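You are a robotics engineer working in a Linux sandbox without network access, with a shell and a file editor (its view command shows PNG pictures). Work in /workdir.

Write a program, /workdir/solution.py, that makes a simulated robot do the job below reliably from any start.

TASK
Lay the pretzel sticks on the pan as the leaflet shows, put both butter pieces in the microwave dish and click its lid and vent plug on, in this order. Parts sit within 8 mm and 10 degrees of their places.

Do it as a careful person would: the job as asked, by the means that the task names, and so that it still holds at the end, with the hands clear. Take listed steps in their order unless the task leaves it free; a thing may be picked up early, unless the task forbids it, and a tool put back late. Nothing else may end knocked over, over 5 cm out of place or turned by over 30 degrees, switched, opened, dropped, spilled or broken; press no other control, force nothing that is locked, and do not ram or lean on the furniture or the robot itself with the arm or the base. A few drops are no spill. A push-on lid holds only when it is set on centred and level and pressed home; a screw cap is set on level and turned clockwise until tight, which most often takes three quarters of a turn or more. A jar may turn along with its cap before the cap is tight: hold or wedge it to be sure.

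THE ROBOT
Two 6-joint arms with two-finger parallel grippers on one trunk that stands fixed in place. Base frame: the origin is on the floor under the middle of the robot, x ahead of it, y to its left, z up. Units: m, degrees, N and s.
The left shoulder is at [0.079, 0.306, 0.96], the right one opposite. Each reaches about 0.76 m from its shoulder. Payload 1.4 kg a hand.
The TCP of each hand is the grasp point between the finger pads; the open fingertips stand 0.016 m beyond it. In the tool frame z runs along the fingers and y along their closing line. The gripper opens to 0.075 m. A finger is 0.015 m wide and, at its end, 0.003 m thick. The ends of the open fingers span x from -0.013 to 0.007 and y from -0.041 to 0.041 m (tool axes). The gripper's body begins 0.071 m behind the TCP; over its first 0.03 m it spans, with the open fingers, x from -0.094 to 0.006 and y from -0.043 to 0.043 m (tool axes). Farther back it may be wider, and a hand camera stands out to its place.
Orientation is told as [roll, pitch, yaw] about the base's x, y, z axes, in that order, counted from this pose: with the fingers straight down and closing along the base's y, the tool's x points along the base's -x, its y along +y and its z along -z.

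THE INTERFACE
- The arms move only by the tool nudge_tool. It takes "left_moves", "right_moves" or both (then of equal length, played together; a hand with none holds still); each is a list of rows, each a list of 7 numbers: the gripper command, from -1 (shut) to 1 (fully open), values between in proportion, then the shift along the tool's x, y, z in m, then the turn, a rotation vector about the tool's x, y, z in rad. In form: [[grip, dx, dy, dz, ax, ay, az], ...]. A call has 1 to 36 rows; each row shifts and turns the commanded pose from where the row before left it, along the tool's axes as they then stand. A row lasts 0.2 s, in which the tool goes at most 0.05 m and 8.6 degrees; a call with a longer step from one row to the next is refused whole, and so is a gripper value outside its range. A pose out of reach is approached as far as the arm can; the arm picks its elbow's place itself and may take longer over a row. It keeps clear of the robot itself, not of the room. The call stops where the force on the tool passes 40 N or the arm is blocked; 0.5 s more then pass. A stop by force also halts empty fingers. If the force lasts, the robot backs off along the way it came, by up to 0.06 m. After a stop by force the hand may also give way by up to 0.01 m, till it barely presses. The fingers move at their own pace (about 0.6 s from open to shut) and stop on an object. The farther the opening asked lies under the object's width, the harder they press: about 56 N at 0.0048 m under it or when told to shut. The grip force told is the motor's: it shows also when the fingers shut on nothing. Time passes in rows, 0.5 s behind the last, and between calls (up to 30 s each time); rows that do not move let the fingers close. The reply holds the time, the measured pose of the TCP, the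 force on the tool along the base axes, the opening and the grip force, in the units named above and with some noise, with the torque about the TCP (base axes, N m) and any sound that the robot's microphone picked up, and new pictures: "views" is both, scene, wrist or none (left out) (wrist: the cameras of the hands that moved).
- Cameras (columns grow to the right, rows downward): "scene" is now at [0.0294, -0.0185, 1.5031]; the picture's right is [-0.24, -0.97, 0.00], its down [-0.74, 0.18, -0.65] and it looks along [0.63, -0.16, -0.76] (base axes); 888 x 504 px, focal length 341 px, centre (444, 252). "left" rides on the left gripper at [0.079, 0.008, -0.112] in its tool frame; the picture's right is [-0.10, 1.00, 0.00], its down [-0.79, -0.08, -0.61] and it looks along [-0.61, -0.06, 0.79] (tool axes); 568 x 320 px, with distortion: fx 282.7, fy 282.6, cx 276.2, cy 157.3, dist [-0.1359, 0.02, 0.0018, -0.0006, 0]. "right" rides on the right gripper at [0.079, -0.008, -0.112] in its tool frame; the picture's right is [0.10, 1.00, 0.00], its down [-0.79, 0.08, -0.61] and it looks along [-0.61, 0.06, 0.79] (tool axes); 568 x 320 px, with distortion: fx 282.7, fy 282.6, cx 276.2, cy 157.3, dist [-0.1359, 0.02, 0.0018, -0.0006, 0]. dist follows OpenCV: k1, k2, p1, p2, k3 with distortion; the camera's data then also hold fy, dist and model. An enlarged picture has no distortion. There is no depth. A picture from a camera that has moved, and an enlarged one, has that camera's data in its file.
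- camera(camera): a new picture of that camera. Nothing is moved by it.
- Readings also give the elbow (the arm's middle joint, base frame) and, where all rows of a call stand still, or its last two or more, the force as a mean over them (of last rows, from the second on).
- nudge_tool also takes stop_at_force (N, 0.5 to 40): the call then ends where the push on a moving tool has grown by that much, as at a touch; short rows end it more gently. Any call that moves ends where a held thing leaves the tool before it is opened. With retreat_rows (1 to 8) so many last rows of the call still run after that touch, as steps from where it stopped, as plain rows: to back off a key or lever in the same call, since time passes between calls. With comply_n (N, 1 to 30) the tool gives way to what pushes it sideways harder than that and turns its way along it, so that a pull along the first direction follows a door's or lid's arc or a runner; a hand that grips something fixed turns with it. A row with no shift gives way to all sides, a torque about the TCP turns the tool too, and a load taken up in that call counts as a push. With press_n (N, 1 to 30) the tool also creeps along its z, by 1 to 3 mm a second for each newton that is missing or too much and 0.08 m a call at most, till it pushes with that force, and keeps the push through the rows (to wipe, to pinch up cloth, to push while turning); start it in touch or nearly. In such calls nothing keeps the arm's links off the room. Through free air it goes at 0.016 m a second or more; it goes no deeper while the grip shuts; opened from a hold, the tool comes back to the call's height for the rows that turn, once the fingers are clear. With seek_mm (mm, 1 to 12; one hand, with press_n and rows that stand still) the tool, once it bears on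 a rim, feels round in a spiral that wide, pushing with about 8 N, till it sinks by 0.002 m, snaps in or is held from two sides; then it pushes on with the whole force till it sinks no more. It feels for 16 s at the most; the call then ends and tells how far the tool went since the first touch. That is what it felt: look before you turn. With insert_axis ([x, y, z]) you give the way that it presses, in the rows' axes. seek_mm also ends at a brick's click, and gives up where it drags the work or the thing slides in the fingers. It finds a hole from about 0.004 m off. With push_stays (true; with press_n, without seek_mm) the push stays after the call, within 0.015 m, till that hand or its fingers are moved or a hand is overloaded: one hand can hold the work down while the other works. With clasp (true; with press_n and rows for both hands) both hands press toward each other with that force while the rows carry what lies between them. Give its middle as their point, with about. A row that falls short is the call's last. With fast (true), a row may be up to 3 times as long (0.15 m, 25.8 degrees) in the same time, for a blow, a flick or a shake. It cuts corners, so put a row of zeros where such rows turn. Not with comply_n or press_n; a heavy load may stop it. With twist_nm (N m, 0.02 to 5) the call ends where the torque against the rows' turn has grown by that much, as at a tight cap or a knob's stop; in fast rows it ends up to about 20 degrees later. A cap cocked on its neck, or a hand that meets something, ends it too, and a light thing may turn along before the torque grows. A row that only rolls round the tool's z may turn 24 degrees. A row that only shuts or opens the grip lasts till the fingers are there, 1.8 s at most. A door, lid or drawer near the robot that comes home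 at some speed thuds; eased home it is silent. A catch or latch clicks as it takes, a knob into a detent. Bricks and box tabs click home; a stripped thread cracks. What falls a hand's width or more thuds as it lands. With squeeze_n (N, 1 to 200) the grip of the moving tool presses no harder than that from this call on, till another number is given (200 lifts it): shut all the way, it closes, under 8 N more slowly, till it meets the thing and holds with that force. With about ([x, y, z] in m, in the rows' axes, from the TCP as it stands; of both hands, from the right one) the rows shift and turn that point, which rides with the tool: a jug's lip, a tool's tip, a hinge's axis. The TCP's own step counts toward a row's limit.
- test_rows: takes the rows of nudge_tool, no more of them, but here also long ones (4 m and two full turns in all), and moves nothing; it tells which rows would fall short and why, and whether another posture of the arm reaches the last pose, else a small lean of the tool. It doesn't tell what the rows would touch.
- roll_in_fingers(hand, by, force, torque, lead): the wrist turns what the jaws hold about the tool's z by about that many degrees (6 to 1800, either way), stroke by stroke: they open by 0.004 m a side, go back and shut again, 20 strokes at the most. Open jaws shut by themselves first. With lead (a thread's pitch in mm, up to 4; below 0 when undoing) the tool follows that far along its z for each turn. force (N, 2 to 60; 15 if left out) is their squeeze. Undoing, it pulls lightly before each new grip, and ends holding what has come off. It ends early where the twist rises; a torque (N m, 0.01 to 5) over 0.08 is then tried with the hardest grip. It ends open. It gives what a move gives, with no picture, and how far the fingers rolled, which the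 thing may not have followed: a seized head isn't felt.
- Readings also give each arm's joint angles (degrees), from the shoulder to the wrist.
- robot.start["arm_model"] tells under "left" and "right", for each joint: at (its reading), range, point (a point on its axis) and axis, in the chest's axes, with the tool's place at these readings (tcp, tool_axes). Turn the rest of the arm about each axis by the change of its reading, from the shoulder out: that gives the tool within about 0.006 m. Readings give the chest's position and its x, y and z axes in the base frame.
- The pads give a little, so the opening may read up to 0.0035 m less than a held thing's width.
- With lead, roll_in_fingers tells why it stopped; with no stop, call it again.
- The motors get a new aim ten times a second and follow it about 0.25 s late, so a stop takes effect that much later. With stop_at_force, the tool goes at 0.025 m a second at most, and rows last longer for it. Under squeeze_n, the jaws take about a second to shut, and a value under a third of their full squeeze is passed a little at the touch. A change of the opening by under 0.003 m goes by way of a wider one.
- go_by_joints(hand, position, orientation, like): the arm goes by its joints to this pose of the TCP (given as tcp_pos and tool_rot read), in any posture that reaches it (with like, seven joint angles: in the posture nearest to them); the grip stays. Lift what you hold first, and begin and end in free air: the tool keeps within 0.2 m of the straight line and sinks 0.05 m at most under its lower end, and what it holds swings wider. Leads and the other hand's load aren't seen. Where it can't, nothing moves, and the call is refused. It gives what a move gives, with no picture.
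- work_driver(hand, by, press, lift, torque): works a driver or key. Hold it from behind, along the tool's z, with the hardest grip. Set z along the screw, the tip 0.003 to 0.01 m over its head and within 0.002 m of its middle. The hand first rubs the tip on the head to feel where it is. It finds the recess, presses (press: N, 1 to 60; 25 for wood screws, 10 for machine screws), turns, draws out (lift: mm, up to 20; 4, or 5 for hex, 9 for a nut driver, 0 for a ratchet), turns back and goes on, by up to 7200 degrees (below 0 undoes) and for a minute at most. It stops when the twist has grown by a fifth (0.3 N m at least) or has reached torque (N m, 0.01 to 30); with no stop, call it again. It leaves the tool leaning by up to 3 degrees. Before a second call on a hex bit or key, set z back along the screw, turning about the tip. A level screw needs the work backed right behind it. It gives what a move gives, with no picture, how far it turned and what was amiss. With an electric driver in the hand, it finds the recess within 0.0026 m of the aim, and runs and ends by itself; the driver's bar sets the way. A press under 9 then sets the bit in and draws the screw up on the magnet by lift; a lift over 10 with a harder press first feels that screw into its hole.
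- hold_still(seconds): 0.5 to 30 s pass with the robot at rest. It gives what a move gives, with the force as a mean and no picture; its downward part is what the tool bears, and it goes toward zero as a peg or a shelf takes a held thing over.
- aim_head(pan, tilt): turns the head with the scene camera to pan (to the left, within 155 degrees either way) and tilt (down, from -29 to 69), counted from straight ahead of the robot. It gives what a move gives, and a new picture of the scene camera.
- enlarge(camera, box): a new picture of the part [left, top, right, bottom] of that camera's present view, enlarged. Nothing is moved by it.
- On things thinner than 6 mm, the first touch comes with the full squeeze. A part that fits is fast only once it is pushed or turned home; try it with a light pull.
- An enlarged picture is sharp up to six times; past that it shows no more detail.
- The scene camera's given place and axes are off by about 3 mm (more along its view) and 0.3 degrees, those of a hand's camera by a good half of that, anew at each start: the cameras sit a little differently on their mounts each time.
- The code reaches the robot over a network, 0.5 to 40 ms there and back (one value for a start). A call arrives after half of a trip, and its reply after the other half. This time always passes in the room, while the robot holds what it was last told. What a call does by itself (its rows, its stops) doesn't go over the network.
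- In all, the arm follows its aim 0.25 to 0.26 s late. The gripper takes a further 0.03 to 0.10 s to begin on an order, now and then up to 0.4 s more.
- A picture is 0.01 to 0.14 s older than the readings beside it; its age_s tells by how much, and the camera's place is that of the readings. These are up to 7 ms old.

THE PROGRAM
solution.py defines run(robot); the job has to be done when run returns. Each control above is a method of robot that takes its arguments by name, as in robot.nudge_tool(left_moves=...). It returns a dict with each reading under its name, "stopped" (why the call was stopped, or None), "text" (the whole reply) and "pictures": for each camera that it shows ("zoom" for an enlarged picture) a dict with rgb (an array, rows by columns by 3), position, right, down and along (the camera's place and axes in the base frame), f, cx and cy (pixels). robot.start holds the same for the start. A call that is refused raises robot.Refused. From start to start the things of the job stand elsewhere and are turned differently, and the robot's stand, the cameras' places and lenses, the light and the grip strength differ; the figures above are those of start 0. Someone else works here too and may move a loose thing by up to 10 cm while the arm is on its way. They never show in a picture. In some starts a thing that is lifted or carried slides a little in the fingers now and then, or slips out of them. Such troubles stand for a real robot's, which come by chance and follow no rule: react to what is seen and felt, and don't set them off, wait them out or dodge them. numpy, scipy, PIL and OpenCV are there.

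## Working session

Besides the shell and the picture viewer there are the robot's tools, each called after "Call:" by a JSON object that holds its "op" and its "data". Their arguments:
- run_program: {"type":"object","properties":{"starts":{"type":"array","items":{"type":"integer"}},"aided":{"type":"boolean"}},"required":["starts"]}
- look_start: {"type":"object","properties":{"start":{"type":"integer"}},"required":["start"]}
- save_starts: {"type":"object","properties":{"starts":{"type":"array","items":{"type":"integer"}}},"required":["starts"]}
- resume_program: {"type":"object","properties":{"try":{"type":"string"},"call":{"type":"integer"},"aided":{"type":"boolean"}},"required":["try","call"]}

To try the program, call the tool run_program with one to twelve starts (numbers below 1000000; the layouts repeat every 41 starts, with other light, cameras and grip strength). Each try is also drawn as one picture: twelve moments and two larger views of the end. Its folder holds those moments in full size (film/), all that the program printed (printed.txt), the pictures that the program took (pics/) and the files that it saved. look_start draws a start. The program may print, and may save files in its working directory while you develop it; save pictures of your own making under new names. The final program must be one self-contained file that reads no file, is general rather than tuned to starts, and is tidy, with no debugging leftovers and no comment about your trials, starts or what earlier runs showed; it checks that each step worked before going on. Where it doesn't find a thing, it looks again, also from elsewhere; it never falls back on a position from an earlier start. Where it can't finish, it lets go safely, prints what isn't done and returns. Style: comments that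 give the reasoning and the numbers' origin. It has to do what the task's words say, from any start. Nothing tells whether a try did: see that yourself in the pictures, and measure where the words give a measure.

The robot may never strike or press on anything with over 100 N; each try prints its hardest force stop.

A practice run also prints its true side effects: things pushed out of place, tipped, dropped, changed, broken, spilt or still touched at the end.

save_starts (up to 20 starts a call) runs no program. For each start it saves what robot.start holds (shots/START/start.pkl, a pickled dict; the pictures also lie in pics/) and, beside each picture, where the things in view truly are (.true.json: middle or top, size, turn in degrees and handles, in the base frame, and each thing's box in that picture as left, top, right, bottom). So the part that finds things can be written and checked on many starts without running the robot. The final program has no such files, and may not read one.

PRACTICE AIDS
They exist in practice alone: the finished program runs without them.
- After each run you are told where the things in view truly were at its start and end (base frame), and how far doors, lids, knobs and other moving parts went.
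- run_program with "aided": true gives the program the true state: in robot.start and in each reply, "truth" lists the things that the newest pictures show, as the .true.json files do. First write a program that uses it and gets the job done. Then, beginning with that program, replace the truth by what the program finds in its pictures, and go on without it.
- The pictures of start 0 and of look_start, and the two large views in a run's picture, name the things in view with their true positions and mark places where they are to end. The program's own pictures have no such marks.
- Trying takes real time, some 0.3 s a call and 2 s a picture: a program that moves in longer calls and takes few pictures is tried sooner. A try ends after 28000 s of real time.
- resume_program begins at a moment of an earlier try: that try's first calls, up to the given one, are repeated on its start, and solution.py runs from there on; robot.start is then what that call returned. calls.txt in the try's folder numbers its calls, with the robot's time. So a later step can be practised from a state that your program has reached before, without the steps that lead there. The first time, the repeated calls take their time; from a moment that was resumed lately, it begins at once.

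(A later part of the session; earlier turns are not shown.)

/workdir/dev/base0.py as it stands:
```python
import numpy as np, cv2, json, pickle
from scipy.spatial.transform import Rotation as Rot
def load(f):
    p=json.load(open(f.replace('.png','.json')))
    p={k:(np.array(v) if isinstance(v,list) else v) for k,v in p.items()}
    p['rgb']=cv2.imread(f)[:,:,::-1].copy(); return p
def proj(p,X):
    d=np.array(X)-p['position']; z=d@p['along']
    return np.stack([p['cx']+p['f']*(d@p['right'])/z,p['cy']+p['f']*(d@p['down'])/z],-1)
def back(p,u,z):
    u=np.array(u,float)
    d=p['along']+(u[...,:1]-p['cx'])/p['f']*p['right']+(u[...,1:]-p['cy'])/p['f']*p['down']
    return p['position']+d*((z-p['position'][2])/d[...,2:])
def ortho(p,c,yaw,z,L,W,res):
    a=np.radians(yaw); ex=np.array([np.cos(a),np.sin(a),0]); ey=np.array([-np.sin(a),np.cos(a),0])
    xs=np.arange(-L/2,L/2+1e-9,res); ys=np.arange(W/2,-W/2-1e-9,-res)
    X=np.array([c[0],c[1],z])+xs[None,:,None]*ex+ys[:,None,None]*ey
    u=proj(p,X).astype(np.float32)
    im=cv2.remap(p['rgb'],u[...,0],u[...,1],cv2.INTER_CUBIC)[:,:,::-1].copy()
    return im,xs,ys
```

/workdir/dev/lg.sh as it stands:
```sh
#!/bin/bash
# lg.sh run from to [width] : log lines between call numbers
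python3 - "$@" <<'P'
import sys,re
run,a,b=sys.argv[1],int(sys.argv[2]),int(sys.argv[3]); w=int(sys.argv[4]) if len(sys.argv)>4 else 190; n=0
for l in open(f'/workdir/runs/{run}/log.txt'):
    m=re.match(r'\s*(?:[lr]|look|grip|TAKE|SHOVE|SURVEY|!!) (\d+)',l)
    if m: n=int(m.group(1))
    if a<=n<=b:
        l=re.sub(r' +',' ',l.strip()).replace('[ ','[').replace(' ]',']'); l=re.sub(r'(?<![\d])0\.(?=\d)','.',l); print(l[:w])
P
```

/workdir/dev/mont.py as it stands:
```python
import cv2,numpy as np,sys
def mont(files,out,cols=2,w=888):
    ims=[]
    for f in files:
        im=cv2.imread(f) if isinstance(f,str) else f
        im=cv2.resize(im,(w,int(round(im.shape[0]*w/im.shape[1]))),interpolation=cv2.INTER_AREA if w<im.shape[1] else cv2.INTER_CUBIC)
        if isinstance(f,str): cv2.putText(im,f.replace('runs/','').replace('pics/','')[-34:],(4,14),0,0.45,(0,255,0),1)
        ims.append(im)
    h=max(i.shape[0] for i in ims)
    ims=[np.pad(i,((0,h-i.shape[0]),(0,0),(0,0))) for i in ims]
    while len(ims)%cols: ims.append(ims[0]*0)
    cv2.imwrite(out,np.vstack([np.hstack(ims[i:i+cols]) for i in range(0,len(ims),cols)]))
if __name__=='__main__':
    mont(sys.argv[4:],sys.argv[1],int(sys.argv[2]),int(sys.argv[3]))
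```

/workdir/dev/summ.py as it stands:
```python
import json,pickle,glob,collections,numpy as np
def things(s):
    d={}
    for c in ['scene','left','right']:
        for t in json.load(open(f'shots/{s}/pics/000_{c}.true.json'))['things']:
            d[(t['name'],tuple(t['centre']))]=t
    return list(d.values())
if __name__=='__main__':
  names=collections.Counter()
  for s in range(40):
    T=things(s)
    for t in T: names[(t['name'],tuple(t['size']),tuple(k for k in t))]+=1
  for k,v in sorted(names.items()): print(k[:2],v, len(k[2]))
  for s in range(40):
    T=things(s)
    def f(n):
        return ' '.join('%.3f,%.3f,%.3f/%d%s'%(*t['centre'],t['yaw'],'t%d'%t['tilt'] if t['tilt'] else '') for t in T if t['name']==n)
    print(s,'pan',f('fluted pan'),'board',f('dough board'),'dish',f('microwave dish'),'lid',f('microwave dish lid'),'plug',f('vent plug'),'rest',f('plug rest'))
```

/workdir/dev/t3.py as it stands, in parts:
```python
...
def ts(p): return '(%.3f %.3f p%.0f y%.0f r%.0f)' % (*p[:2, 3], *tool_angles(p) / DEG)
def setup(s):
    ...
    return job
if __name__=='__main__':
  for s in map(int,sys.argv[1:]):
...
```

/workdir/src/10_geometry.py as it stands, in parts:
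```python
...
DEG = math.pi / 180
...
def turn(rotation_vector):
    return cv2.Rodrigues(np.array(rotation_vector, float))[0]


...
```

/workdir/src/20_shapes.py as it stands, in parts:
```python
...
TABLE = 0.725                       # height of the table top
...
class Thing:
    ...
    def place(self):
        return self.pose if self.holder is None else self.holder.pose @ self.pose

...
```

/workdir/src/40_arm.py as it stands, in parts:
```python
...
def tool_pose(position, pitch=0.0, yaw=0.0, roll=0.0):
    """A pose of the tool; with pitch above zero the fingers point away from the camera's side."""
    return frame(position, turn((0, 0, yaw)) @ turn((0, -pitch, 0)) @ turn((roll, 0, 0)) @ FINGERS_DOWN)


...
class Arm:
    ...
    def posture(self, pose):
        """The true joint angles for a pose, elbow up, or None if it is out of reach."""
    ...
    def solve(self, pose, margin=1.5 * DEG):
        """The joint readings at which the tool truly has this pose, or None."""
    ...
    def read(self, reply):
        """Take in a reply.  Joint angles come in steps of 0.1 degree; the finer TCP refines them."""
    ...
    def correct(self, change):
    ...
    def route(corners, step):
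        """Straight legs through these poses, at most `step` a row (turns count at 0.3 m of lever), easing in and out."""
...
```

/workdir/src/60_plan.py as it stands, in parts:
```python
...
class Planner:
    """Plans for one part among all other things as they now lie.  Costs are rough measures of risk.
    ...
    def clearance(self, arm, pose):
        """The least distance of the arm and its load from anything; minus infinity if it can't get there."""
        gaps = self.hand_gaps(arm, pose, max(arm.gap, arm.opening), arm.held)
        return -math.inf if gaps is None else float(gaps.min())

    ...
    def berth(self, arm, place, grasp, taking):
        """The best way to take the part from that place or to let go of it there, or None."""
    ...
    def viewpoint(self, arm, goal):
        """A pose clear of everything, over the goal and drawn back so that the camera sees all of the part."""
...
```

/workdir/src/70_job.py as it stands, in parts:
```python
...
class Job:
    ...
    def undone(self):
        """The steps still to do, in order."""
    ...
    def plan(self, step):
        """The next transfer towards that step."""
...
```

Call:
{"op": "run_program", "data": {"starts": [2,6,7,8,9,10,11,12], "aided": true}}

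```text
start 2: the program ran to its end; ended at 89 s after 50 calls; force stops 0; side effects: none; picture: runs/014_start2/film.png
truly, at the start (base frame, m): fluted pan middle [0.57, 0.045, 0.734], turned -90.0 degrees; salted pretzel stick middle [0.563, 0.535, 0.751], turned 2.0 degrees; rye pretzel stick middle [0.57, 0.347, 0.751], turned 1.0 degrees; salted pretzel stick middle [0.568, 0.488, 0.751], turned 1.0 degrees; rye pretzel stick middle [0.561, 0.441, 0.751], turned 3.0 degrees; salted pretzel stick middle [0.525, 0.269, 0.751], turned -26.0 degrees; rye pretzel stick middle [0.41, 0.314, 0.737], turned -87.0 degrees; salted pretzel stick middle [0.57, 0.394, 0.751], turned 1.0 degrees; microwave dish middle [0.545, -0.226, 0.748], turned -92.0 degrees; whole butter stick middle [0.428, -0.285, 0.747], turned 147.0 degrees; half butter stick middle [0.456, -0.156, 0.747], turned -139.0 degrees; microwave dish lid middle [0.642, -0.259, 0.737], turned -91.0 degrees; vent plug middle [0.432, 0.056, 0.736], turned 152.0 degrees; plug rest middle [0.427, -0.06, 0.731], turned -90.0 degrees; butter board middle [0.44, -0.255, 0.728], turned -90.0 degrees; dough board middle [0.567, 0.394, 0.732], turned -88.0 degrees
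truly, at the end (base frame, m): fluted pan middle [0.57, 0.045, 0.734], turned -90.0 degrees; salted pretzel stick middle [0.563, 0.535, 0.751], turned 2.0 degrees; rye pretzel stick middle [0.57, 0.347, 0.751], turned 1.0 degrees; salted pretzel stick middle [0.568, 0.488, 0.751], turned 1.0 degrees; rye pretzel stick middle [0.561, 0.441, 0.751], turned 3.0 degrees; salted pretzel stick middle [0.525, 0.269, 0.751], turned -26.0 degrees; rye pretzel stick middle [0.41, 0.314, 0.737], turned -88.0 degrees; salted pretzel stick middle [0.57, 0.394, 0.751], turned 1.0 degrees; microwave dish middle [0.545, -0.226, 0.748], turned -92.0 degrees; whole butter stick middle [0.428, -0.285, 0.747], turned 147.0 degrees; half butter stick middle [0.456, -0.156, 0.747], turned -139.0 degrees; microwave dish lid middle [0.642, -0.259, 0.737], turned -91.0 degrees; vent plug middle [0.432, 0.056, 0.736], turned 152.0 degrees; dough board middle [0.567, 0.394, 0.732], turned -88.0 degrees; caddy handle middle [0.442, -0.505, 0.751], turned 0.0 degrees; leaflet middle [0.777, 0.332, 0.83], turned -92.0 degrees
salted stick o0 q3: 23.7/2.4 23.7/2.5 | o0 q5: 22.2/4.8 22.2/4.9 | o0 q3: 24.0/2.3 24.0/2.4
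exp
rye stick o0 q3: 23.7/2.4 23.7/3.0 | o22 q200: 22.5/4.2 22.5/3.8 | o0 q3: 24.3/1.7 24.3/1.9
exp

start 6: the program ran to its end; ended at 86 s after 49 calls; force stops 0; side effects: none; picture: runs/014_start6/film.png
truly, at the start (base frame, m): fluted pan middle [0.587, -0.007, 0.734], turned -88.0 degrees; salted pretzel stick middle [0.502, 0.479, 0.751], turned 0.0 degrees; rye pretzel stick middle [0.581, 0.292, 0.751], turned 0.0 degrees; salted pretzel stick middle [0.426, 0.362, 0.737], turned 100.0 degrees; rye pretzel stick middle [0.574, 0.386, 0.751], turned 2.0 degrees; salted pretzel stick middle [0.576, 0.245, 0.751], turned 2.0 degrees; rye pretzel stick middle [0.585, 0.198, 0.751], turned 0.0 degrees; salted pretzel stick middle [0.582, 0.339, 0.751], turned 0.0 degrees; microwave dish middle [0.547, -0.32, 0.748], turned -89.0 degrees; whole butter stick middle [0.442, -0.346, 0.747], turned -123.0 degrees; half butter stick middle [0.413, 0.021, 0.741], turned -69.0 degrees; microwave dish lid middle [0.645, -0.305, 0.737], turned -90.0 degrees; vent plug middle [0.408, -0.051, 0.736], turned -37.0 degrees; plug rest middle [0.427, -0.11, 0.731], turned -90.0 degrees; butter board middle [0.437, -0.304, 0.728], turned -95.0 degrees; dough board middle [0.579, 0.339, 0.732], turned -90.0 degrees
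truly, at the end (base frame, m): fluted pan middle [0.587, -0.007, 0.734], turned -88.0 degrees; salted pretzel stick middle [0.502, 0.479, 0.751], turned 0.0 degrees; rye pretzel stick middle [0.581, 0.292, 0.751], turned 0.0 degrees; salted pretzel stick middle [0.426, 0.362, 0.737], turned 100.0 degrees; rye pretzel stick middle [0.574, 0.386, 0.751], turned 1.0 degrees; salted pretzel stick middle [0.576, 0.245, 0.751], turned 2.0 degrees; rye pretzel stick middle [0.585, 0.198, 0.751], turned 0.0 degrees; salted pretzel stick middle [0.582, 0.339, 0.751], turned 0.0 degrees; microwave dish middle [0.547, -0.32, 0.748], turned -89.0 degrees; whole butter stick middle [0.442, -0.346, 0.747], turned -123.0 degrees; half butter stick middle [0.413, 0.021, 0.741], turned -69.0 degrees; microwave dish lid middle [0.645, -0.305, 0.737], turned -90.0 degrees; vent plug middle [0.408, -0.051, 0.736], turned -37.0 degrees; dough board middle [0.579, 0.339, 0.732], turned -90.0 degrees; leaflet middle [0.799, 0.244, 0.83], turned -87.0 degrees; caddy handle middle [0.442, -0.555, 0.751], turned 0.0 degrees
salted stick o0 q3: 23.6/2.4 23.6/3.2 | o0 q6: 22.1/5.5 22.1/5.1 | o0 q3: 23.1/3.4 23.1/3.1
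exp
rye stick o0 q3: 20.7/7.6 20.7/8.0 | o21 q200: 21.6/4.6 21.6/5.4 | o0 q3: 23.1/2.1 23.1/2.4
exp

start 7: the program ran to its end; ended at 90 s after 52 calls; force stops 0; side effects: none; picture: runs/014_start7/film.png
truly, at the start (base frame, m): fluted pan middle [0.577, -0.017, 0.734], turned -92.0 degrees; salted pretzel stick middle [0.56, 0.489, 0.751], turned 0.0 degrees; rye pretzel stick middle [0.561, 0.301, 0.751], turned -1.0 degrees; salted pretzel stick middle [0.564, 0.442, 0.751], turned -1.0 degrees; rye pretzel stick middle [0.555, 0.395, 0.751], turned 1.0 degrees; salted pretzel stick middle [0.598, 0.346, 0.751], turned 3.0 degrees; rye pretzel stick middle [0.425, 0.345, 0.737], turned -103.0 degrees; salted pretzel stick middle [0.423, 0.147, 0.737], turned 74.0 degrees; microwave dish middle [0.55, -0.298, 0.748], turned -91.0 degrees; whole butter stick middle [0.43, -0.268, 0.747], turned -106.0 degrees; half butter stick middle [0.403, -0.054, 0.741], turned 176.0 degrees; microwave dish lid middle [0.647, -0.297, 0.737], turned -89.0 degrees; vent plug middle [0.439, 0.012, 0.736], turned 103.0 degrees; plug rest middle [0.427, -0.11, 0.731], turned -90.0 degrees; butter board middle [0.423, -0.295, 0.728], turned -93.0 degrees; dough board middle [0.56, 0.348, 0.732], turned -90.0 degrees
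truly, at the end (base frame, m): fluted pan middle [0.577, -0.017, 0.734], turned -92.0 degrees; salted pretzel stick middle [0.56, 0.489, 0.751], turned 0.0 degrees; rye pretzel stick middle [0.561, 0.301, 0.751], turned -1.0 degrees; salted pretzel stick middle [0.564, 0.442, 0.751], turned -1.0 degrees; rye pretzel stick middle [0.555, 0.395, 0.751], turned 1.0 degrees; salted pretzel stick middle [0.598, 0.346, 0.751], turned 3.0 degrees; rye pretzel stick middle [0.422, 0.346, 0.737], turned -104.0 degrees; salted pretzel stick middle [0.424, 0.147, 0.737], turned 73.0 degrees; microwave dish middle [0.55, -0.298, 0.748], turned -91.0 degrees; whole butter stick middle [0.43, -0.268, 0.747], turned -106.0 degrees; half butter stick middle [0.403, -0.054, 0.741], turned 176.0 degrees; microwave dish lid middle [0.647, -0.297, 0.737], turned -89.0 degrees; vent plug middle [0.439, 0.012, 0.736], turned 103.0 degrees; dough board middle [0.56, 0.348, 0.732], turned -90.0 degrees; caddy handle middle [0.442, -0.555, 0.751], turned 0.0 degrees; leaflet middle [0.777, 0.234, 0.83], turned -92.0 degrees
salted stick o0 q3: 22.1/5.1 22.1/5.4 | o0 q7: 19.6/6.7 19.6/7.5 | o0 q3: 20.0/5.9 20.0/6.4
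exp
rye stick o0 q3: 23.8/2.7 23.8/2.4 | o20 q200: 21.1/7.4 21.1/7.2 | o0 q3: 23.9/1.8 23.9/2.2
exp

start 8: the program ran to its end; ended at 6 s after 5 calls; force stops 0; side effects: none; picture: runs/014_start8/film.png
truly, at the start (base frame, m): fluted pan middle [0.418, -0.157, 0.734], turned -86.0 degrees; salted pretzel stick middle [0.43, 0.337, 0.751], turned -8.0 degrees; rye pretzel stick middle [0.404, 0.151, 0.751], turned -9.0 degrees; salted pretzel stick middle [0.427, 0.29, 0.751], turned -9.0 degrees; rye pretzel stick middle [0.411, 0.245, 0.751], turned -7.0 degrees; salted pretzel stick middle [0.392, 0.105, 0.751], turned -7.0 degrees; rye pretzel stick middle [0.253, 0.034, 0.737], turned 98.0 degrees; salted pretzel stick middle [0.412, 0.197, 0.751], turned -9.0 degrees; microwave dish middle [0.39, -0.46, 0.748], turned -87.0 degrees; whole butter stick middle [0.25, -0.523, 0.746], turned 69.0 degrees; half butter stick middle [0.29, -0.378, 0.747], turned -90.0 degrees; microwave dish lid middle [0.495, -0.455, 0.737], turned -90.0 degrees; vent plug middle [0.234, -0.433, 0.736], turned 86.0 degrees; plug rest middle [0.277, -0.26, 0.731], turned -90.0 degrees; butter board middle [0.29, -0.455, 0.728], turned -90.0 degrees; dough board middle [0.409, 0.197, 0.732], turned -98.0 degrees
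truly, at the end (base frame, m): fluted pan middle [0.418, -0.157, 0.734], turned -86.0 degrees; salted pretzel stick middle [0.43, 0.337, 0.751], turned -8.0 degrees; rye pretzel stick middle [0.404, 0.151, 0.751], turned -9.0 degrees; salted pretzel stick middle [0.427, 0.29, 0.751], turned -9.0 degrees; rye pretzel stick middle [0.411, 0.245, 0.751], turned -7.0 degrees; salted pretzel stick middle [0.392, 0.105, 0.751], turned -7.0 degrees; rye pretzel stick middle [0.253, 0.034, 0.737], turned 98.0 degrees; salted pretzel stick middle [0.412, 0.197, 0.751], turned -9.0 degrees; microwave dish middle [0.39, -0.46, 0.748], turned -87.0 degrees; whole butter stick middle [0.25, -0.523, 0.746], turned 69.0 degrees; half butter stick middle [0.29, -0.378, 0.747], turned -90.0 degrees; microwave dish lid middle [0.495, -0.455, 0.737], turned -90.0 degrees; vent plug middle [0.234, -0.433, 0.736], turned 86.0 degrees; butter board middle [0.29, -0.455, 0.728], turned -90.0 degrees; caddy handle middle [0.292, -0.705, 0.751], turned 0.0 degrees; caddy slat middle [0.347, -0.7, 0.753], turned -90.0 degrees
CRASH

start 9: the program ran to its end; ended at 76 s after 43 calls; force stops 0; side effects: rye stick broken; picture: runs/014_start9/film.png
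truly, at the start (base frame, m): fluted pan middle [0.464, -0.067, 0.734], turned 90.0 degrees; salted pretzel stick middle [0.471, 0.412, 0.751], turned 0.0 degrees; rye pretzel stick middle [0.33, 0.288, 0.737], turned 88.0 degrees; salted pretzel stick middle [0.475, 0.365, 0.751], turned -1.0 degrees; rye pretzel stick middle [0.466, 0.318, 0.751], turned 1.0 degrees; salted pretzel stick middle [0.468, 0.2, 0.751], turned -13.0 degrees; rye pretzel stick middle [0.366, 0.133, 0.748], turned -2.0 degrees; salted pretzel stick middle [0.474, 0.271, 0.751], turned -1.0 degrees; microwave dish middle [0.444, -0.344, 0.748], turned -93.0 degrees; whole butter stick middle [0.324, -0.401, 0.747], turned -99.0 degrees; half butter stick middle [0.32, -0.073, 0.741], turned 87.0 degrees; microwave dish lid middle [0.545, -0.355, 0.737], turned -90.0 degrees; vent plug middle [0.322, 0.011, 0.736], turned -27.0 degrees; plug rest middle [0.327, -0.16, 0.731], turned -90.0 degrees; dough board middle [0.471, 0.271, 0.732], turned -90.0 degrees; butter board middle [0.332, -0.356, 0.728], turned -99.0 degrees
truly, at the end (base frame, m): fluted pan middle [0.464, -0.067, 0.734], turned 90.0 degrees; salted pretzel stick middle [0.471, 0.412, 0.751], turned 0.0 degrees; rye pretzel stick middle [0.33, 0.288, 0.737], turned 88.0 degrees; salted pretzel stick middle [0.475, 0.365, 0.751], turned -1.0 degrees; rye pretzel stick middle [0.466, 0.318, 0.751], turned 1.0 degrees; salted pretzel stick middle [0.469, 0.2, 0.751], turned -13.0 degrees; rye pretzel stick middle [0.365, 0.135, 0.748], turned -2.0 degrees; salted pretzel stick middle [0.474, 0.271, 0.751], turned 0.0 degrees; microwave dish middle [0.444, -0.344, 0.748], turned -93.0 degrees; whole butter stick middle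 [0.324, -0.401, 0.747], turned -99.0 degrees; half butter stick middle [0.32, -0.073, 0.741], turned 87.0 degrees; microwave dish lid middle [0.545, -0.355, 0.737], turned -90.0 degrees; vent plug middle [0.322, 0.011, 0.736], turned -27.0 degrees; dough board middle [0.471, 0.271, 0.732], turned -90.0 degrees; caddy handle middle [0.342, -0.605, 0.751], turned 0.0 degrees; plug rest middle [0.327, -0.16, 0.731], turned -90.0 degrees
salted stick o0 q3: 23.7/2.1 23.7/2.7 | o0 q9: 22.0/5.7 22.0/5.7 | o0 q3: 23.7/2.6 23.7/2.2
exp
the left arm stopped in row 2 (left hand): the held thing left the tool; the commanded pose is now the measured one

start 10: the program ran to its end; ended at 95 s after 49 calls; force stops 0; side effects: rye stick broken; picture: runs/014_start10/film.png
truly, at the start (base frame, m): fluted pan middle [0.47, -0.105, 0.734], turned -90.0 degrees; salted pretzel stick middle [0.403, 0.373, 0.751], turned 3.0 degrees; rye pretzel stick middle [0.412, 0.185, 0.751], turned 2.0 degrees; salted pretzel stick middle [0.409, 0.326, 0.751], turned 2.0 degrees; rye pretzel stick middle [0.402, 0.279, 0.751], turned 4.0 degrees; salted pretzel stick middle [0.297, 0.042, 0.737], turned -101.0 degrees; rye pretzel stick middle [0.42, 0.092, 0.751], turned 2.0 degrees; salted pretzel stick middle [0.284, 0.245, 0.737], turned -72.0 degrees; microwave dish middle [0.439, -0.431, 0.748], turned -90.0 degrees; whole butter stick middle [0.341, -0.448, 0.747], turned -87.0 degrees; half butter stick middle [0.305, -0.346, 0.747], turned 29.0 degrees; microwave dish lid middle [0.562, -0.425, 0.737], turned -91.0 degrees; vent plug middle [0.313, -0.103, 0.736], turned 25.0 degrees; butter board middle [0.339, -0.403, 0.728], turned -87.0 degrees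; plug rest middle [0.327, -0.21, 0.731], turned -90.0 degrees; dough board middle [0.409, 0.232, 0.732], turned -87.0 degrees
truly, at the end (base frame, m): fluted pan middle [0.47, -0.105, 0.734], turned -90.0 degrees; salted pretzel stick middle [0.403, 0.373, 0.751], turned 3.0 degrees; rye pretzel stick middle [0.413, 0.185, 0.751], turned 2.0 degrees; salted pretzel stick middle [0.409, 0.326, 0.751], turned 2.0 degrees; rye pretzel stick middle [0.402, 0.279, 0.751], turned 4.0 degrees; salted pretzel stick middle [0.295, 0.042, 0.737], turned -101.0 degrees; rye pretzel stick middle [0.42, 0.091, 0.751], turned 2.0 degrees; salted pretzel stick middle [0.284, 0.245, 0.737], turned -72.0 degrees; microwave dish middle [0.439, -0.431, 0.748], turned -90.0 degrees; whole butter stick middle [0.341, -0.448, 0.747], turned -87.0 degrees; half butter stick middle [0.305, -0.346, 0.747], turned 29.0 degrees; microwave dish lid middle [0.562, -0.425, 0.737], turned -91.0 degrees; vent plug middle [0.313, -0.103, 0.736], turned 25.0 degrees; dough board middle [0.409, 0.232, 0.732], turned -87.0 degrees; leaflet middle [0.696, 0.146, 0.83], turned -84.0 degrees; caddy handle middle [0.342, -0.655, 0.751], turned 0.0 degrees
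salted stick o0 q3: 22.0/5.0 22.0/5.0 | o0 q10: 20.8/7.9 20.8/7.6 | o0 q3: 23.6/2.1 23.6/2.2
exp
rye stick o0 q3: 23.6/2.5 23.6/2.9 | o17 q200: 18.4/9.7 18.4/10.0 | o0 q3: 21.0/2.8 21.0/2.2
exp

start 11: the program ran to its end; ended at 93 s after 51 calls; force stops 0; side effects: salted stick broken; rye stick broken; picture: runs/014_start11/film.png
truly, at the start (base frame, m): fluted pan middle [0.42, -0.063, 0.734], turned -92.0 degrees; salted pretzel stick middle [0.41, 0.439, 0.751], turned 0.0 degrees; rye pretzel stick middle [0.291, 0.255, 0.737], turned 98.0 degrees; salted pretzel stick middle [0.414, 0.392, 0.751], turned -1.0 degrees; rye pretzel stick middle [0.405, 0.345, 0.751], turned 1.0 degrees; salted pretzel stick middle [0.401, 0.246, 0.751], turned -173.0 degrees; rye pretzel stick middle [0.302, 0.136, 0.748], turned -10.0 degrees; salted pretzel stick middle [0.413, 0.298, 0.751], turned 0.0 degrees; microwave dish middle [0.396, -0.352, 0.748], turned -88.0 degrees; whole butter stick middle [0.292, -0.397, 0.747], turned -95.0 degrees; half butter stick middle [0.303, -0.276, 0.747], turned -95.0 degrees; microwave dish lid middle [0.495, -0.355, 0.737], turned -90.0 degrees; vent plug middle [0.299, -0.017, 0.736], turned 75.0 degrees; plug rest middle [0.277, -0.16, 0.731], turned -90.0 degrees; butter board middle [0.296, -0.352, 0.728], turned -95.0 degrees; dough board middle [0.41, 0.298, 0.732], turned -90.0 degrees
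truly, at the end (base frame, m): fluted pan middle [0.42, -0.063, 0.734], turned -92.0 degrees; salted pretzel stick middle [0.41, 0.44, 0.751], turned 0.0 degrees; rye pretzel stick middle [0.291, 0.255, 0.737], turned 98.0 degrees; salted pretzel stick middle [0.414, 0.392, 0.751], turned -1.0 degrees; rye pretzel stick middle [0.405, 0.345, 0.751], turned 1.0 degrees; salted pretzel stick middle [0.401, 0.246, 0.751], turned -173.0 degrees; rye pretzel stick middle [0.301, 0.138, 0.747], turned -10.0 degrees; salted pretzel stick middle [0.413, 0.298, 0.751], turned 0.0 degrees; microwave dish middle [0.396, -0.352, 0.748], turned -88.0 degrees; whole butter stick middle [0.292, -0.397, 0.747], turned -95.0 degrees; half butter stick middle [0.303, -0.276, 0.747], turned -95.0 degrees; microwave dish lid middle [0.495, -0.355, 0.737], turned -90.0 degrees; vent plug middle [0.299, -0.017, 0.736], turned 75.0 degrees; dough board middle [0.41, 0.298, 0.732], turned -90.0 degrees; caddy handle middle [0.292, -0.605, 0.751], turned 0.0 degrees; caddy slat middle [0.347, -0.6, 0.753], turned -90.0 degrees
salted stick o0 q3: 22.1/7.0 21.8/6.4 | o0 q11: 20.7/6.6 18.5/8.6 | o0 q3: 21.1/1.8 21.1/2.2
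exp
rye stick o0 q3: 23.6/2.4 23.6/2.5 | o16 q200: 17.5/10.5 17.5/9.7 | o0 q3: 20.2/3.2 20.1/2.0
exp

start 12: the program ran to its end; ended at 55 s after 29 calls; force stops 0; side effects: rye stick broken; rye stick is still touched; picture: runs/014_start12/film.png
truly, at the start (base frame, m): fluted pan middle [0.558, -0.117, 0.734], turned -92.0 degrees; salted pretzel stick middle [0.56, 0.389, 0.751], turned 0.0 degrees; rye pretzel stick middle [0.561, 0.201, 0.751], turned -1.0 degrees; salted pretzel stick middle [0.606, 0.342, 0.751], turned 178.0 degrees; rye pretzel stick middle [0.555, 0.295, 0.751], turned 1.0 degrees; salted pretzel stick middle [0.556, 0.154, 0.751], turned 1.0 degrees; rye pretzel stick middle [0.473, 0.085, 0.751], turned 8.0 degrees; salted pretzel stick middle [0.434, 0.27, 0.737], turned 101.0 degrees; microwave dish middle [0.541, -0.399, 0.748], turned -89.0 degrees; whole butter stick middle [0.456, -0.459, 0.747], turned -87.0 degrees; half butter stick middle [0.45, -0.337, 0.747], turned -87.0 degrees; microwave dish lid middle [0.652, -0.402, 0.737], turned -87.0 degrees; vent plug middle [0.386, -0.502, 0.736], turned -28.0 degrees; plug rest middle [0.427, -0.21, 0.731], turned -90.0 degrees; butter board middle [0.454, -0.414, 0.728], turned -87.0 degrees; dough board middle [0.56, 0.248, 0.732], turned -90.0 degrees
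truly, at the end (base frame, m): fluted pan middle [0.558, -0.117, 0.734], turned -92.0 degrees; salted pretzel stick middle [0.56, 0.389, 0.751], turned 0.0 degrees; rye pretzel stick middle [0.561, 0.201, 0.751], turned -1.0 degrees; salted pretzel stick middle [0.606, 0.342, 0.751], turned 178.0 degrees; rye pretzel stick middle [0.555, 0.295, 0.751], turned 1.0 degrees; salted pretzel stick middle [0.556, 0.154, 0.751], turned 1.0 degrees; rye pretzel stick middle [0.473, 0.084, 0.751], turned 9.0 degrees; salted pretzel stick middle [0.399, 0.224, 0.737], turned 101.0 degrees; microwave dish middle [0.541, -0.399, 0.748], turned -89.0 degrees; whole butter stick middle [0.456, -0.459, 0.747], turned -87.0 degrees; half butter stick middle [0.45, -0.337, 0.747], turned -87.0 degrees; microwave dish lid middle [0.652, -0.402, 0.737], turned -87.0 degrees; vent plug middle [0.386, -0.502, 0.736], turned -28.0 degrees; dough board middle [0.56, 0.248, 0.732], turned -90.0 degrees; plug rest middle [0.427, -0.21, 0.731], turned -90.0 degrees; leaflet middle [0.833, 0.144, 0.83], turned -89.0 degrees
the salted stick is not where it was expected
the left arm stopped in row 2 (left hand): the held thing left the tool; the commanded pose is now the measured one
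```

```bash
cd /workdir && tail -5 runs/014_start8/log.txt | cut -c1-200; cat dev/lib.py | cut -c1-200; python3 - <<'E'
exec(open('/workdir/dev/lib.py').read())
for s in (14,17,25,5,28):
    print(s,[ (t['name'][:2],t['centre'],t['yaw'],t['tilt']) for t in true_things(s) if 'pretzel' in t['name'] or t['name'] in('dough board','fluted pan')])
E
```

```text
    raise Setback(f"the {arm.name} arm finds no way")
<run_path>.Setback: the left arm finds no way

TRUTH sa[-492 46 17 y-12 t0] ry[-308 8 17 y-13 t0] sa[-445 40 17 y-13 t0] ry[-402 21 17 y-11 t0] sa[-263 -8 17 y-11 t0] ry[-202 -151 3 y4 t0] sa[-354 19 17 y-13 t0] wh[56 -143 -2 y-24 t8] ha[-87 -96 -
END calls 5 t=29 cpu 11
"""offline helpers: exec the sources, fake robot"""
import sys,glob,pickle,json,time,os
sys.path.insert(0,'/workdir/dev')
for f in sorted(glob.glob('/workdir/src/*.py')): exec(compile(open(f).read(),f,'exec'),globals())
from mont import mont
from summ import things as true_things
np.set_printoptions(precision=3,suppress=True,linewidth=200)
class FakeRobot:
    class Refused(Exception): pass
    def __init__(s,log): s.start=log[0]; s.log=log; s.k=0
    def aim_head(s,**k): return s.log[1]
    def enlarge(s,**k): s.k+=1; return s.log[2+(s.k-1)%2]
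KINDS={'fluted pan':Pan,'salted pretzel stick':SaltedStick,'rye pretzel stick':RyeStick,'microwave dish':Dish,'whole butter stick':WholeButter,'half butter stick':HalfButter,'microwave dish lid':Lid,'
def draw(view,things,scale=1):
    im=np.clip(view.rgb,0,255).astype(np.uint8)[:,:,::-1].copy()
    im=cv2.resize(im,None,fx=scale,fy=scale,interpolation=cv2.INTER_CUBIC)
    for t in things:
        e=t.edges(apply(inv(t.place),view.eye))
        for u,v in (view.project(apply(t.place,e[:,:3]))+.5)*scale-.5:
            if abs(u)<5000 and abs(v)<5000: cv2.circle(im,(int(round(u)),int(round(v))),1 if scale>1 else 0,(0,0,255),-1)
    return im
from base0 import load
class Cam:
    def __init__(s,d): s.d=d; s.cast=d['cast']; s.gap=d['gap']; s.pose=d['tool']
    def eye(s,g): return s.d['eye']
    blinds=Arm.blinds
def past(run,n):
    """a recorded hand view with the things as then estimated"""
    R,V=pickle.load(open(f'runs/{run}/rec.pkl','rb')); d=[v for v in V if v['n']==n][-1]
    shots=[r[0] for r in R if r[1] in ('camera','enlarge','aim_head')]
    f=[f for f in sorted(glob.glob(f'runs/{run}/pics/*.png'),key=lambda f:int(os.path.basename(f).split('_')[0])) if '/000_' not in f][shots.index(n)]
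    T=[]
    for k,p,h in d['things']: t=globals()[k](p); t.was_held=h; T.append(t)
    return View(load(f),Cam(d)),T
def mmdeg(t): return np.round(t/spread(1,1),1)
14 [('fl', [0.47, -0.005, 0.734], -90.0, 0), ('sa', [0.46, 0.489, 0.751], 0.0, 0), ('ry', [0.329, 0.034, 0.737], 92.0, 0), ('sa', [0.464, 0.442, 0.751], -1.0, 0), ('ry', [0.337, 0.39, 0.737], 101.0, 0), ('sa', [0.456, 0.254, 0.751], 1.0, 0), ('ry', [0.452, 0.157, 0.737], -180.0, 108), ('sa', [0.479, 0.353, 0.751], 0.0, 0), ('do', [0.46, 0.348, 0.732], -90.0, 0)]
17 [('fl', [0.482, -0.107, 0.734], -86.0, 0), ('sa', [0.472, 0.399, 0.751], -1.0, 0), ('ry', [0.469, 0.211, 0.751], -2.0, 0), ('sa', [0.314, 0.231, 0.737], -119.0, 0), ('ry', [0.416, 0.343, 0.751], -4.0, 0), ('sa', [0.463, 0.164, 0.751], 0.0, 0), ('ry', [0.444, 0.054, 0.737], 4.0, 180), ('sa', [0.472, 0.258, 0.751], -2.0, 0), ('do', [0.469, 0.258, 0.732], -91.0, 0)]
25 [('fl', [0.42, -0.055, 0.734], -90.0, 0), ('sa', [0.423, 0.441, 0.751], 2.0, 0), ('ry', [0.43, 0.253, 0.751], 1.0, 0), ('sa', [0.429, 0.394, 0.751], 1.0, 0), ('ry', [0.421, 0.346, 0.751], 3.0, 0), ('sa', [0.426, 0.206, 0.751], 3.0, 0), ('ry', [0.318, 0.367, 0.737], 90.0, 0), ('sa', [0.263, 0.199, 0.737], 77.0, 0), ('do', [0.427, 0.3, 0.732], -88.0, 0)]
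5 [('fl', [0.472, -0.049, 0.734], -90.0, 0), ('sa', [0.46, 0.439, 0.751], 0.0, 0), ('ry', [0.326, 0.11, 0.737], -81.0, 0), ('sa', [0.565, 0.399, 0.737], 92.0, 0), ('ry', [0.339, 0.329, 0.737], 102.0, 0), ('sa', [0.491, 0.204, 0.751], -2.0, 0), ('ry', [0.464, 0.132, 0.751], -1.0, 0), ('sa', [0.447, 0.342, 0.751], 138.0, 0), ('do', [0.46, 0.298, 0.732], -90.0, 0)]
28 [('fl', [0.513, 0.035, 0.734], -89.0, 0), ('sa', [0.44, 0.549, 0.751], 12.0, 0), ('ry', [0.545, 0.357, 0.751], -175.0, 0), ('sa', [0.614, 0.503, 0.737], -89.0, 0), ('ry', [0.505, 0.445, 0.751], 1.0, 0), ('sa', [0.376, 0.365, 0.737], 71.0, 0), ('ry', [0.512, 0.293, 0.751], 8.0, 0), ('sa', [0.381, 0.152, 0.737], -96.0, 0), ('do', [0.51, 0.398, 0.732], -90.0, 0)]
```

```bash
cd /workdir && dev/lg.sh 013_start55 190 226 170 | grep -v "^l .* n[12] " | head -48; ls runs/013_start55/v19*.jpg runs/013_start55/v2[012]*.jpg | xargs -n1 basename | tr '\n' ' '
```

```text
look 190 d [.3 .6 .9 .1 -.1 .1] | Pan 61/.74/2.3, DB 73/.86/.8, SS 25/.22/3.4, SS 35/.29/.3, RS 39/.39/1.7, RS 52/.59/.5
berth c1.4 lean 8 lift .0 open 44
look 192 d [-.1 -.4 .6 -0. -0. -.1] | Pan 84/.76/1.2, DB 70/.74/.7, SS 30/.38/3.2, SS 53/.48/1.2, RS 57/.39/4.1, ~RS 65/.56/5.2
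l 194 n4 (.405 .156 .787 p-1 y1 r9) miss [-0. -3.1 -.1 -.1 -.3 -.2] F [-.6 -.4 1.1] gap 45.1
grip 197 (0,) {'squeeze_n': 7} gap .0
grip 198 (.0445,) {} gap 44.5
SETBACK the fingers missed the rye stick
l 199 n15 (.200 .500 .980 p10 y25 r0) miss [-.6 1.8 .9 -0. .3 -0.] F [-1. -2. -2.2] gap 44.5
SURVEY 201 15
TAKE 201 rye stick (.438 .158 .778 y1 t1) left cost 7.1 grasp (-.004 .000 .010 p15 y0 r0) to pan (.082 .000 .015 y90 t0) t=603
berth c.0 lean 0 lift .0 open 44
l 202 n13 (.394 .158 .832 p14 y0 r1) miss [.8 -1.1 -3.9 -.1 .1 .2] F [-2.3 1.7 -.5] gap 74.6
look 203 d [-.2 .4 -.3 .1 0. .1] | Pan 80/.86/.9, DB 99/.86/1.0, SS 75/.38/2.2, SS 57/.37/1.1, SS 47/.66/2.2, RS 73/.46/1.5, RS 30/.76/2.1, RS 76/.48/5.9
berth c.3 lean 0 lift .0 open 44
l 204 n3 (.433 .159 .813 p16 y0 r1) miss [-1.1 -4.1 1.7 -.1 -.4 -.4] F [-3.9 1.7 .9] gap 53.8
look 205 d [.1 .3 -0. .1 -0. -.1] | Pan 73/.86/.7, HB 37/.58/1.7, DB 66/.78/.8, SS 63/.41/2.2, SS 76/.39/.3, SS 29/.76/2.1, RS 55/.55/1.2, RS 66/.48/2.5
l 207 n5 (.433 .160 .788 p16 y0 r1) miss [-.8 1. -.6 .1 .5 .1] F [-3.3 .3 1.] gap 44.8
grip 208 (0,) {'squeeze_n': 7} gap .0
grip 209 (.0445,) {} gap 44.8
SETBACK the fingers missed the rye stick
l 210 n15 (.200 .500 .980 p10 y25 r0) miss [1.4 1.5 -2.1 -.1 -.3 0.] F [-.6 -1.7 -.6] gap 44.8
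SURVEY 212 15 rye stick (.455 .155 .737 y0 t0) s.09
TAKE 212 rye stick (.455 .155 .737 y0 t0) left cost 30.8 grasp (.012 .000 .009 p0 y0 r0) to None (.455 .249 .750 y45 t0) t=638
berth c22.1 lean 16 lift 6.0 open 34
l 213 n14 (.427 .157 .796 p0 y0 r-16) miss [3.2 1.7 2.4 .3 -.6 .2] F [-2.9 1.2 1.1] gap 74.9
look 214 d [.3 .9 -.3 .2 -0. .1] | Pan 84/.85/1.5, DB 46/.89/.7, SS 37/.58/1.6, SS 76/.51/2.0, SS 52/.30/1.5, SS 45/.69/2.0, RS 39/.62/1.8, RS 42/.71/3.2, RS 76/.63/1.9
berth c21.7 lean 16 lift 6.0 open 34
l 215 n3 (.467 .164 .776 p0 y0 r-16) miss [-.7 -2.3 1.4 -.4 -.3 -.3] F [-7.3 .1 2.2] gap 57.0
look 216 d [.2 .1 .4 0. -0. .1] | Pan 55/.90/.6, DB 36/.93/1.4, SS 60/.49/3.8, SS 76/.34/.6, SS 43/.65/2.9, RS 43/.73/1.6, RS 26/.78/2.5, RS 61/.68/.8
l 220 n4 (.467 .157 .751 p0 y0 r-16) miss [-0. 2.9 3.7 -.1 -.3 .1] F [-5.5 1.2 4.] gap 32.6
grip 223 (0,) {'squeeze_n': 7} gap 19.2
l 224 n3 (.468 .163 .781 p-1 y0 r-17) miss [1.8 -3.7 2.2 -.2 -.4 -.2] F [.6 .7 -3.] gap 18.9
look 225 d [-0. .2 -.5 .1 0. -0.] | Pan 57/.89/1.3, HB 26/.60/.8, DB 30/.57/2.5, SS 44/.48/.9, SS 76/.34/.5, SS 43/.65/3.0, RS 43/.70/1.6, RS 28/.78/2.0, RS 34/.59/1.7 | 
berth c.0 lean 0 lift .0 open 32
l 226 n12 (.464 .258 .814 p-0 y45 r0) miss [-2.7 -.7 -4.4 -.4 .7 -.1] F [-3.3 -.6 .1] gap 18.9
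v190.jpg v192.jpg v203.jpg v205.jpg v214.jpg v216.jpg v225.jpg v227.jpg v229.jpg 
```

```bash
cd /workdir && python3 dev/mont.py /tmp/m.jpg 2 640 runs/013_start55/v{190,192,205,216}.jpg
```

```text
(no output)
```

View /tmp/m.jpg

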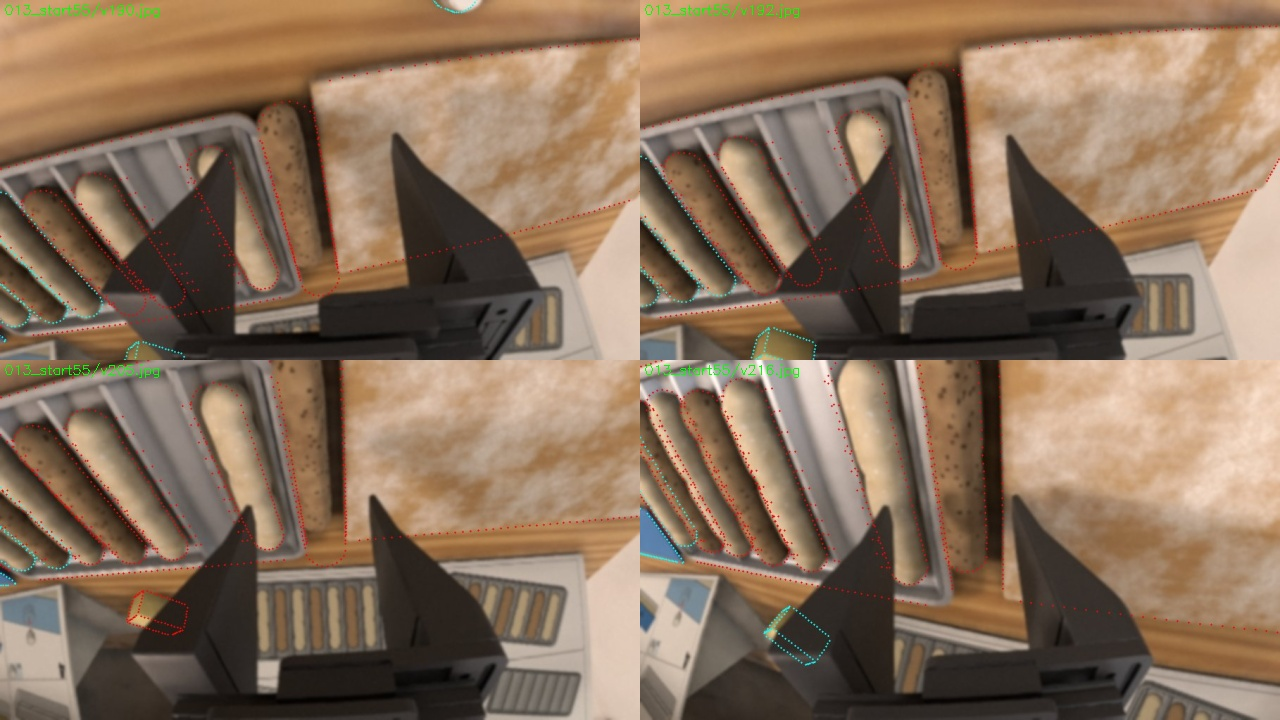

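```bash
cd /workdir && grep -h -B3 -m1 "finds no way" runs/013_start45/log.txt runs/013_start66/log.txt runs/014_start8/log.txt | cut -c1-170; cat > dev/t8.py <<'E'
exec(open('/workdir/dev/t3.py').read().split("if __name__")[0])
def put(arm,pose):
    j=arm.solve(pose); arm.joints=j; arm.correct(0)
for s in (4,25,8):
    job=setup(s)
    for a in job.arms: put(a,a.park)
    p=job.plan(job.undone()[0]); arm=p.arm
    b=Planner(job.world,p.part).berth(arm,p.part.place,p.grasp,True)
    goal=Planner(job.world).viewpoint(arm,p.part.place@b.turn@p.grasp); P=Planner(job.world)
    if s==8: arm=job.arms[0]; goal=tool_pose((0.36,-0.12,TABLE+.13),12*DEG,-26*DEG)
    print(s,arm.name,ts(goal),goal[2,3])
    for q in arm.route([arm.pose,goal],0.06): print('  ',ts(q),'%.3f'%q[2,3],'%.3f'%P.clearance(arm,q),(arm.posture(q)/DEG).round())
E
python3 dev/t8.py
```

```text
SURVEY 31 15 
TAKE 31 salted stick (0.244 0.133 0.737 y97 t0) right cost 8.4 grasp (-0.020 0.000 0.010 p20 y0 r0) to pan (-0.123 0.000 0.015 y90 t0) t=124
   berth c0.6 lean 0 lift 0.0 open 44
SETBACK the right arm finds no way
--
SURVEY 31 15 salted stick (0.426 0.203 0.750 y3 t0) s0.25
TAKE 31 salted stick (0.264 0.198 0.737 y78 t0) right cost 8.1 grasp (-0.005 0.000 0.010 p20 y0 r0) to pan (-0.123 0.000 0.015 y90 t0) t=107
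   berth c0.6 lean 0 lift 0.0 open 44
SETBACK the right arm finds no way
--
   l 1 n6 (0.200 0.500 0.980 p10 y25 r0) miss [-2.  -1.2 -2.6 -0.5  0.4 -0.1] F [-1.  -1.7 -1.2] gap 74.9 
   r 2 n7 (0.200 -0.500 0.980 p10 y-25 r0) miss [ 1.   1.3 -2.2  0.5  0.6  0.2] F [-1.8  4.1 -1.6] gap 74.9 
SURVEY 5 14 pan (0.421 -0.157 0.725 y93 t0) s0.68; dough board (0.411 0.198 0.725 y82 t0) s0.51; dish (0.392 -0.462 0.725 y-87 t0) s0.61; butter board (0.292 -0.456 0.725
SETBACK the left arm finds no way
4 right (0.254 0.082 p10 y98 r0) 0.79112516493653
   (0.202 -0.483 p10 y-21 r0) 0.975 0.176 [-51.  -9. 113.  67.  85. -29.]
   (0.204 -0.457 p10 y-16 r0) 0.966 0.177 [-46. -13. 118.  66.  85. -29.]
   (0.207 -0.423 p10 y-9 r0) 0.955 0.173 [-38. -17. 124.  65.  85. -29.]
   (0.211 -0.382 p10 y-0 r0) 0.942 0.167 [-26. -22. 130.  63.  86. -26.]
   (0.215 -0.336 p10 y10 r0) 0.927 -inf [-11. -25. 135.  60.  86. -21.]
   (0.220 -0.287 p10 y20 r0) 0.911 -inf [  6. -24. 138.  56.  88. -14.]
   (0.225 -0.235 p10 y31 r0) 0.894 -inf [ 22. -18. 139.  50.  88.  -9.]
   (0.229 -0.183 p10 y42 r0) 0.877 0.103 [ 35. -10. 137.  43.  89.  -7.]
   (0.234 -0.132 p10 y53 r0) 0.860 0.106 [ 45.   0. 132.  38.  89.  -8.]
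   (0.239 -0.082 p10 y63 r0) 0.844 0.085 [ 51.  10. 125.  35.  88. -12.]
   (0.243 -0.036 p10 y73 r0) 0.829 0.066 [ 56.  20. 116.  34.  87. -17.]
   (0.247 0.004 p10 y82 r0) 0.816 0.074 [ 59.  28. 107.  35.  86. -22.]
   (0.250 0.038 p10 y89 r0) 0.805 0.053 [ 62.  35.  99.  37.  85. -27.]
   (0.253 0.065 p10 y94 r0) 0.797 0.042 [ 63.  41.  92.  39.  85. -31.]
   (0.254 0.082 p10 y98 r0) 0.791 0.041 [ 64.  44.  86.  41.  84. -33.]
25 right (0.253 0.155 p20 y77 r0) 0.7912451826492028
   (0.201 -0.483 p10 y-22 r0) 0.975 0.177 [-51.  -9. 113.  67.  85. -28.]
   (0.204 -0.456 p11 y-18 r0) 0.967 0.180 [-46. -14. 118.  66.  85. -27.]
   (0.206 -0.421 p11 y-13 r0) 0.957 0.179 [-38. -19. 124.  64.  85. -25.]
   (0.210 -0.379 p12 y-6 r0) 0.945 -inf [-27. -24. 131.  63.  86. -20.]
   (0.214 -0.332 p13 y1 r0) 0.932 -inf [-11. -28. 136.  60.  87. -12.]
   (0.218 -0.281 p13 y9 r0) 0.917 -inf [  7. -28. 139.  56.  89.  -2.]
   (0.222 -0.227 p14 y17 r0) 0.901 -inf [ 24. -23. 140.  49.  92.   6.]
   (0.226 -0.172 p15 y26 r0) 0.886 -inf [ 38. -15. 138.  42.  93.  11.]
   (0.231 -0.117 p16 y35 r0) 0.870 0.115 [ 47.  -4. 134.  35.  93.  12.]
   (0.235 -0.064 p17 y43 r0) 0.854 0.108 [ 54.   6. 127.  30.  93.  10.]
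   (0.239 -0.013 p17 y51 r0) 0.840 0.097 [ 58.  16. 119.  28.  92.   7.]
   (0.243 0.034 p18 y58 r0) 0.826 0.083 [ 61.  25. 110.  27.  91.   3.]
   (0.246 0.076 p19 y65 r0) 0.814 0.069 [ 64.  33. 100.  28.  90.  -1.]
   (0.249 0.111 p19 y70 r0) 0.804 0.051 [65. 40. 91. 30. 88. -5.]
   (0.251 0.138 p20 y74 r0) 0.796 0.043 [66. 46. 83. 32. 87. -8.]
   (0.253 0.155 p20 y77 r0) 0.791 0.041 [ 67.  50.  77.  34.  86. -10.]
8 left (0.360 -0.120 p12 y-26 r0) 0.855
   (0.205 0.482 p10 y24 r0) 0.976 0.242 [-50.  -8. 112.  67.  86. -26.]
   (0.212 0.454 p10 y21 r0) 0.971 0.231 [-44. -12. 116.  66.  86. -22.]
   (0.221 0.418 p10 y18 r0) 0.963 0.222 [-35. -16. 121.  65.  87. -17.]
   (0.232 0.374 p10 y15 r0) 0.955 0.211 [-23. -19. 125.  63.  89.  -8.]
   (0.245 0.325 p11 y11 r0) 0.945 0.191 [ -8. -19. 127.  61.  90.   3.]
   (0.259 0.273 p11 y6 r0) 0.934 0.175 [  7. -16. 127.  58.  92.  13.]
   (0.273 0.218 p11 y2 r0) 0.923 0.158 [ 20.  -9. 125.  54.  94.  21.]
   (0.287 0.162 p11 y-3 r0) 0.912 0.139 [ 30.  -0. 119.  51.  95.  27.]
   (0.301 0.107 p11 y-7 r0) 0.901 0.127 [ 38.  10. 111.  49.  96.  30.]
   (0.315 0.055 p11 y-12 r0) 0.890 0.112 [ 43.  20. 101.  49.  96.  31.]
   (0.328 0.006 p12 y-16 r0) 0.880 0.103 [47. 29. 89. 51. 96. 31.]
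   (0.339 -0.038 p12 y-19 r0) 0.872 0.094 [50. 39. 76. 55. 96. 30.]
   (0.348 -0.074 p12 y-22 r0) 0.864 0.084 [52. 48. 62. 60. 96. 29.]
   (0.355 -0.102 p12 y-25 r0) 0.859 0.078 [53. 57. 47. 65. 96. 28.]
   (0.360 -0.120 p12 y-26 r0) 0.855 0.074 [54. 65. 32. 72. 96. 27.]
```

```bash
cd /workdir && python3 - <<'E'
import pickle,glob,numpy as np
for run in sorted(glob.glob('runs/01[34]_*')):
    R,V=pickle.load(open(run+'/rec.pkl','rb')); D=[]; last={}
    for n,name,k,rep in R:
        if name=='nudge_tool':
            h='left' if 'left_moves' in k else 'right'; o=(k[h+'_moves'][-1][0]+1)*37.5
            if 38<o<70 and abs(last.get(h,0)-o)<.01: D.append((rep[h+'_finger_gap']*1e3-o,rep[h+'_gripper_force']))
            last[h]=o
            if rep['stopped']: print('   stop',n,round(o),k.get('squeeze_n'),len(k[h+'_moves']),rep[h+'_finger_gap'],rep[h+'_gripper_force'],rep['stopped'][:70])
    if D: D=np.array(D); print(run[5:],len(D),np.percentile(D[:,0],[0,50,100]).round(1),np.percentile(D[:,1],[0,50,100]).round(1))
E
python3 dev/grips.py 012_start6 012_start3 012_start4 011_start6 | cut -c1-120
```

```text
013_start44 2 [-0.6 -0.6 -0.6] [0. 0. 0.]
013_start55 29 [-1.   0.   0.6] [0.  0.1 0.2]
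013_start71 55 [-0.5  0.5  3.9] [0.  0.  0.2]
014_start10 4 [-0.5  0.   0.5] [0.  0.1 0.1]
014_start11 6 [-0.5 -0.5  0.6] [0.  0.  0.1]
   stop 29 15 200 2 0.018 0.1 stopped in row 2 (left hand): the held thing left the tool; the comman
014_start12 2 [-0.6 -0.6 -0.6] [0. 0. 0.]
014_start2 5 [-0.4 -0.4  0.5] [0.  0.1 0.1]
014_start6 4 [-0.5  0.1  0.6] [0.  0.1 0.1]
014_start7 7 [-0.6  0.5  0.5] [0.  0.  0.1]
   stop 43 18 200 2 0.0179 0.0 stopped in row 2 (left hand): the held thing left the tool; the comman
014_start9 4 [-0.8 -0.6 -0.5] [0.  0.  0.1]
012_start6
  38 wh -0.005 p15 29.6/14 (7 -14 t0) (8 -13 t1) (8 -13 t1)
  63 ha -0.020 p15 29.8/10 (21 -13 t1) (16 -15 t0) (17 -14 t0)
  91 wh -0.020 p10 29.8/11 (21 -13 t5) (16 -12 t1) (16 -11 t1)
  114 li -0.000 p30 30.9/35 (2 -17 t0) (2 -17 t0) (3 -16 t0) (2 -16 t1) (8 -10 t0)
  145 ve -0.004 p15 20.7/27 (4 -18 t0) (0 -20 t1) (-0 -20 t2) (0 -20 t2) (2 -14 t1)
012_start3
  38 wh -0.005 p15 29.6/12 (10 -13 t0) (10 -13 t0) (9 -13 t0)
012_start4
  38 wh -0.005 p15 29.5/13 (3 -16 t0) (4 -16 t0) (3 -15 t0)
011_start6
  39 wh -0.005 p15 29.1/17 27.9/16 27.5/16 (7 -17 t1) (1 -16 t0)
```

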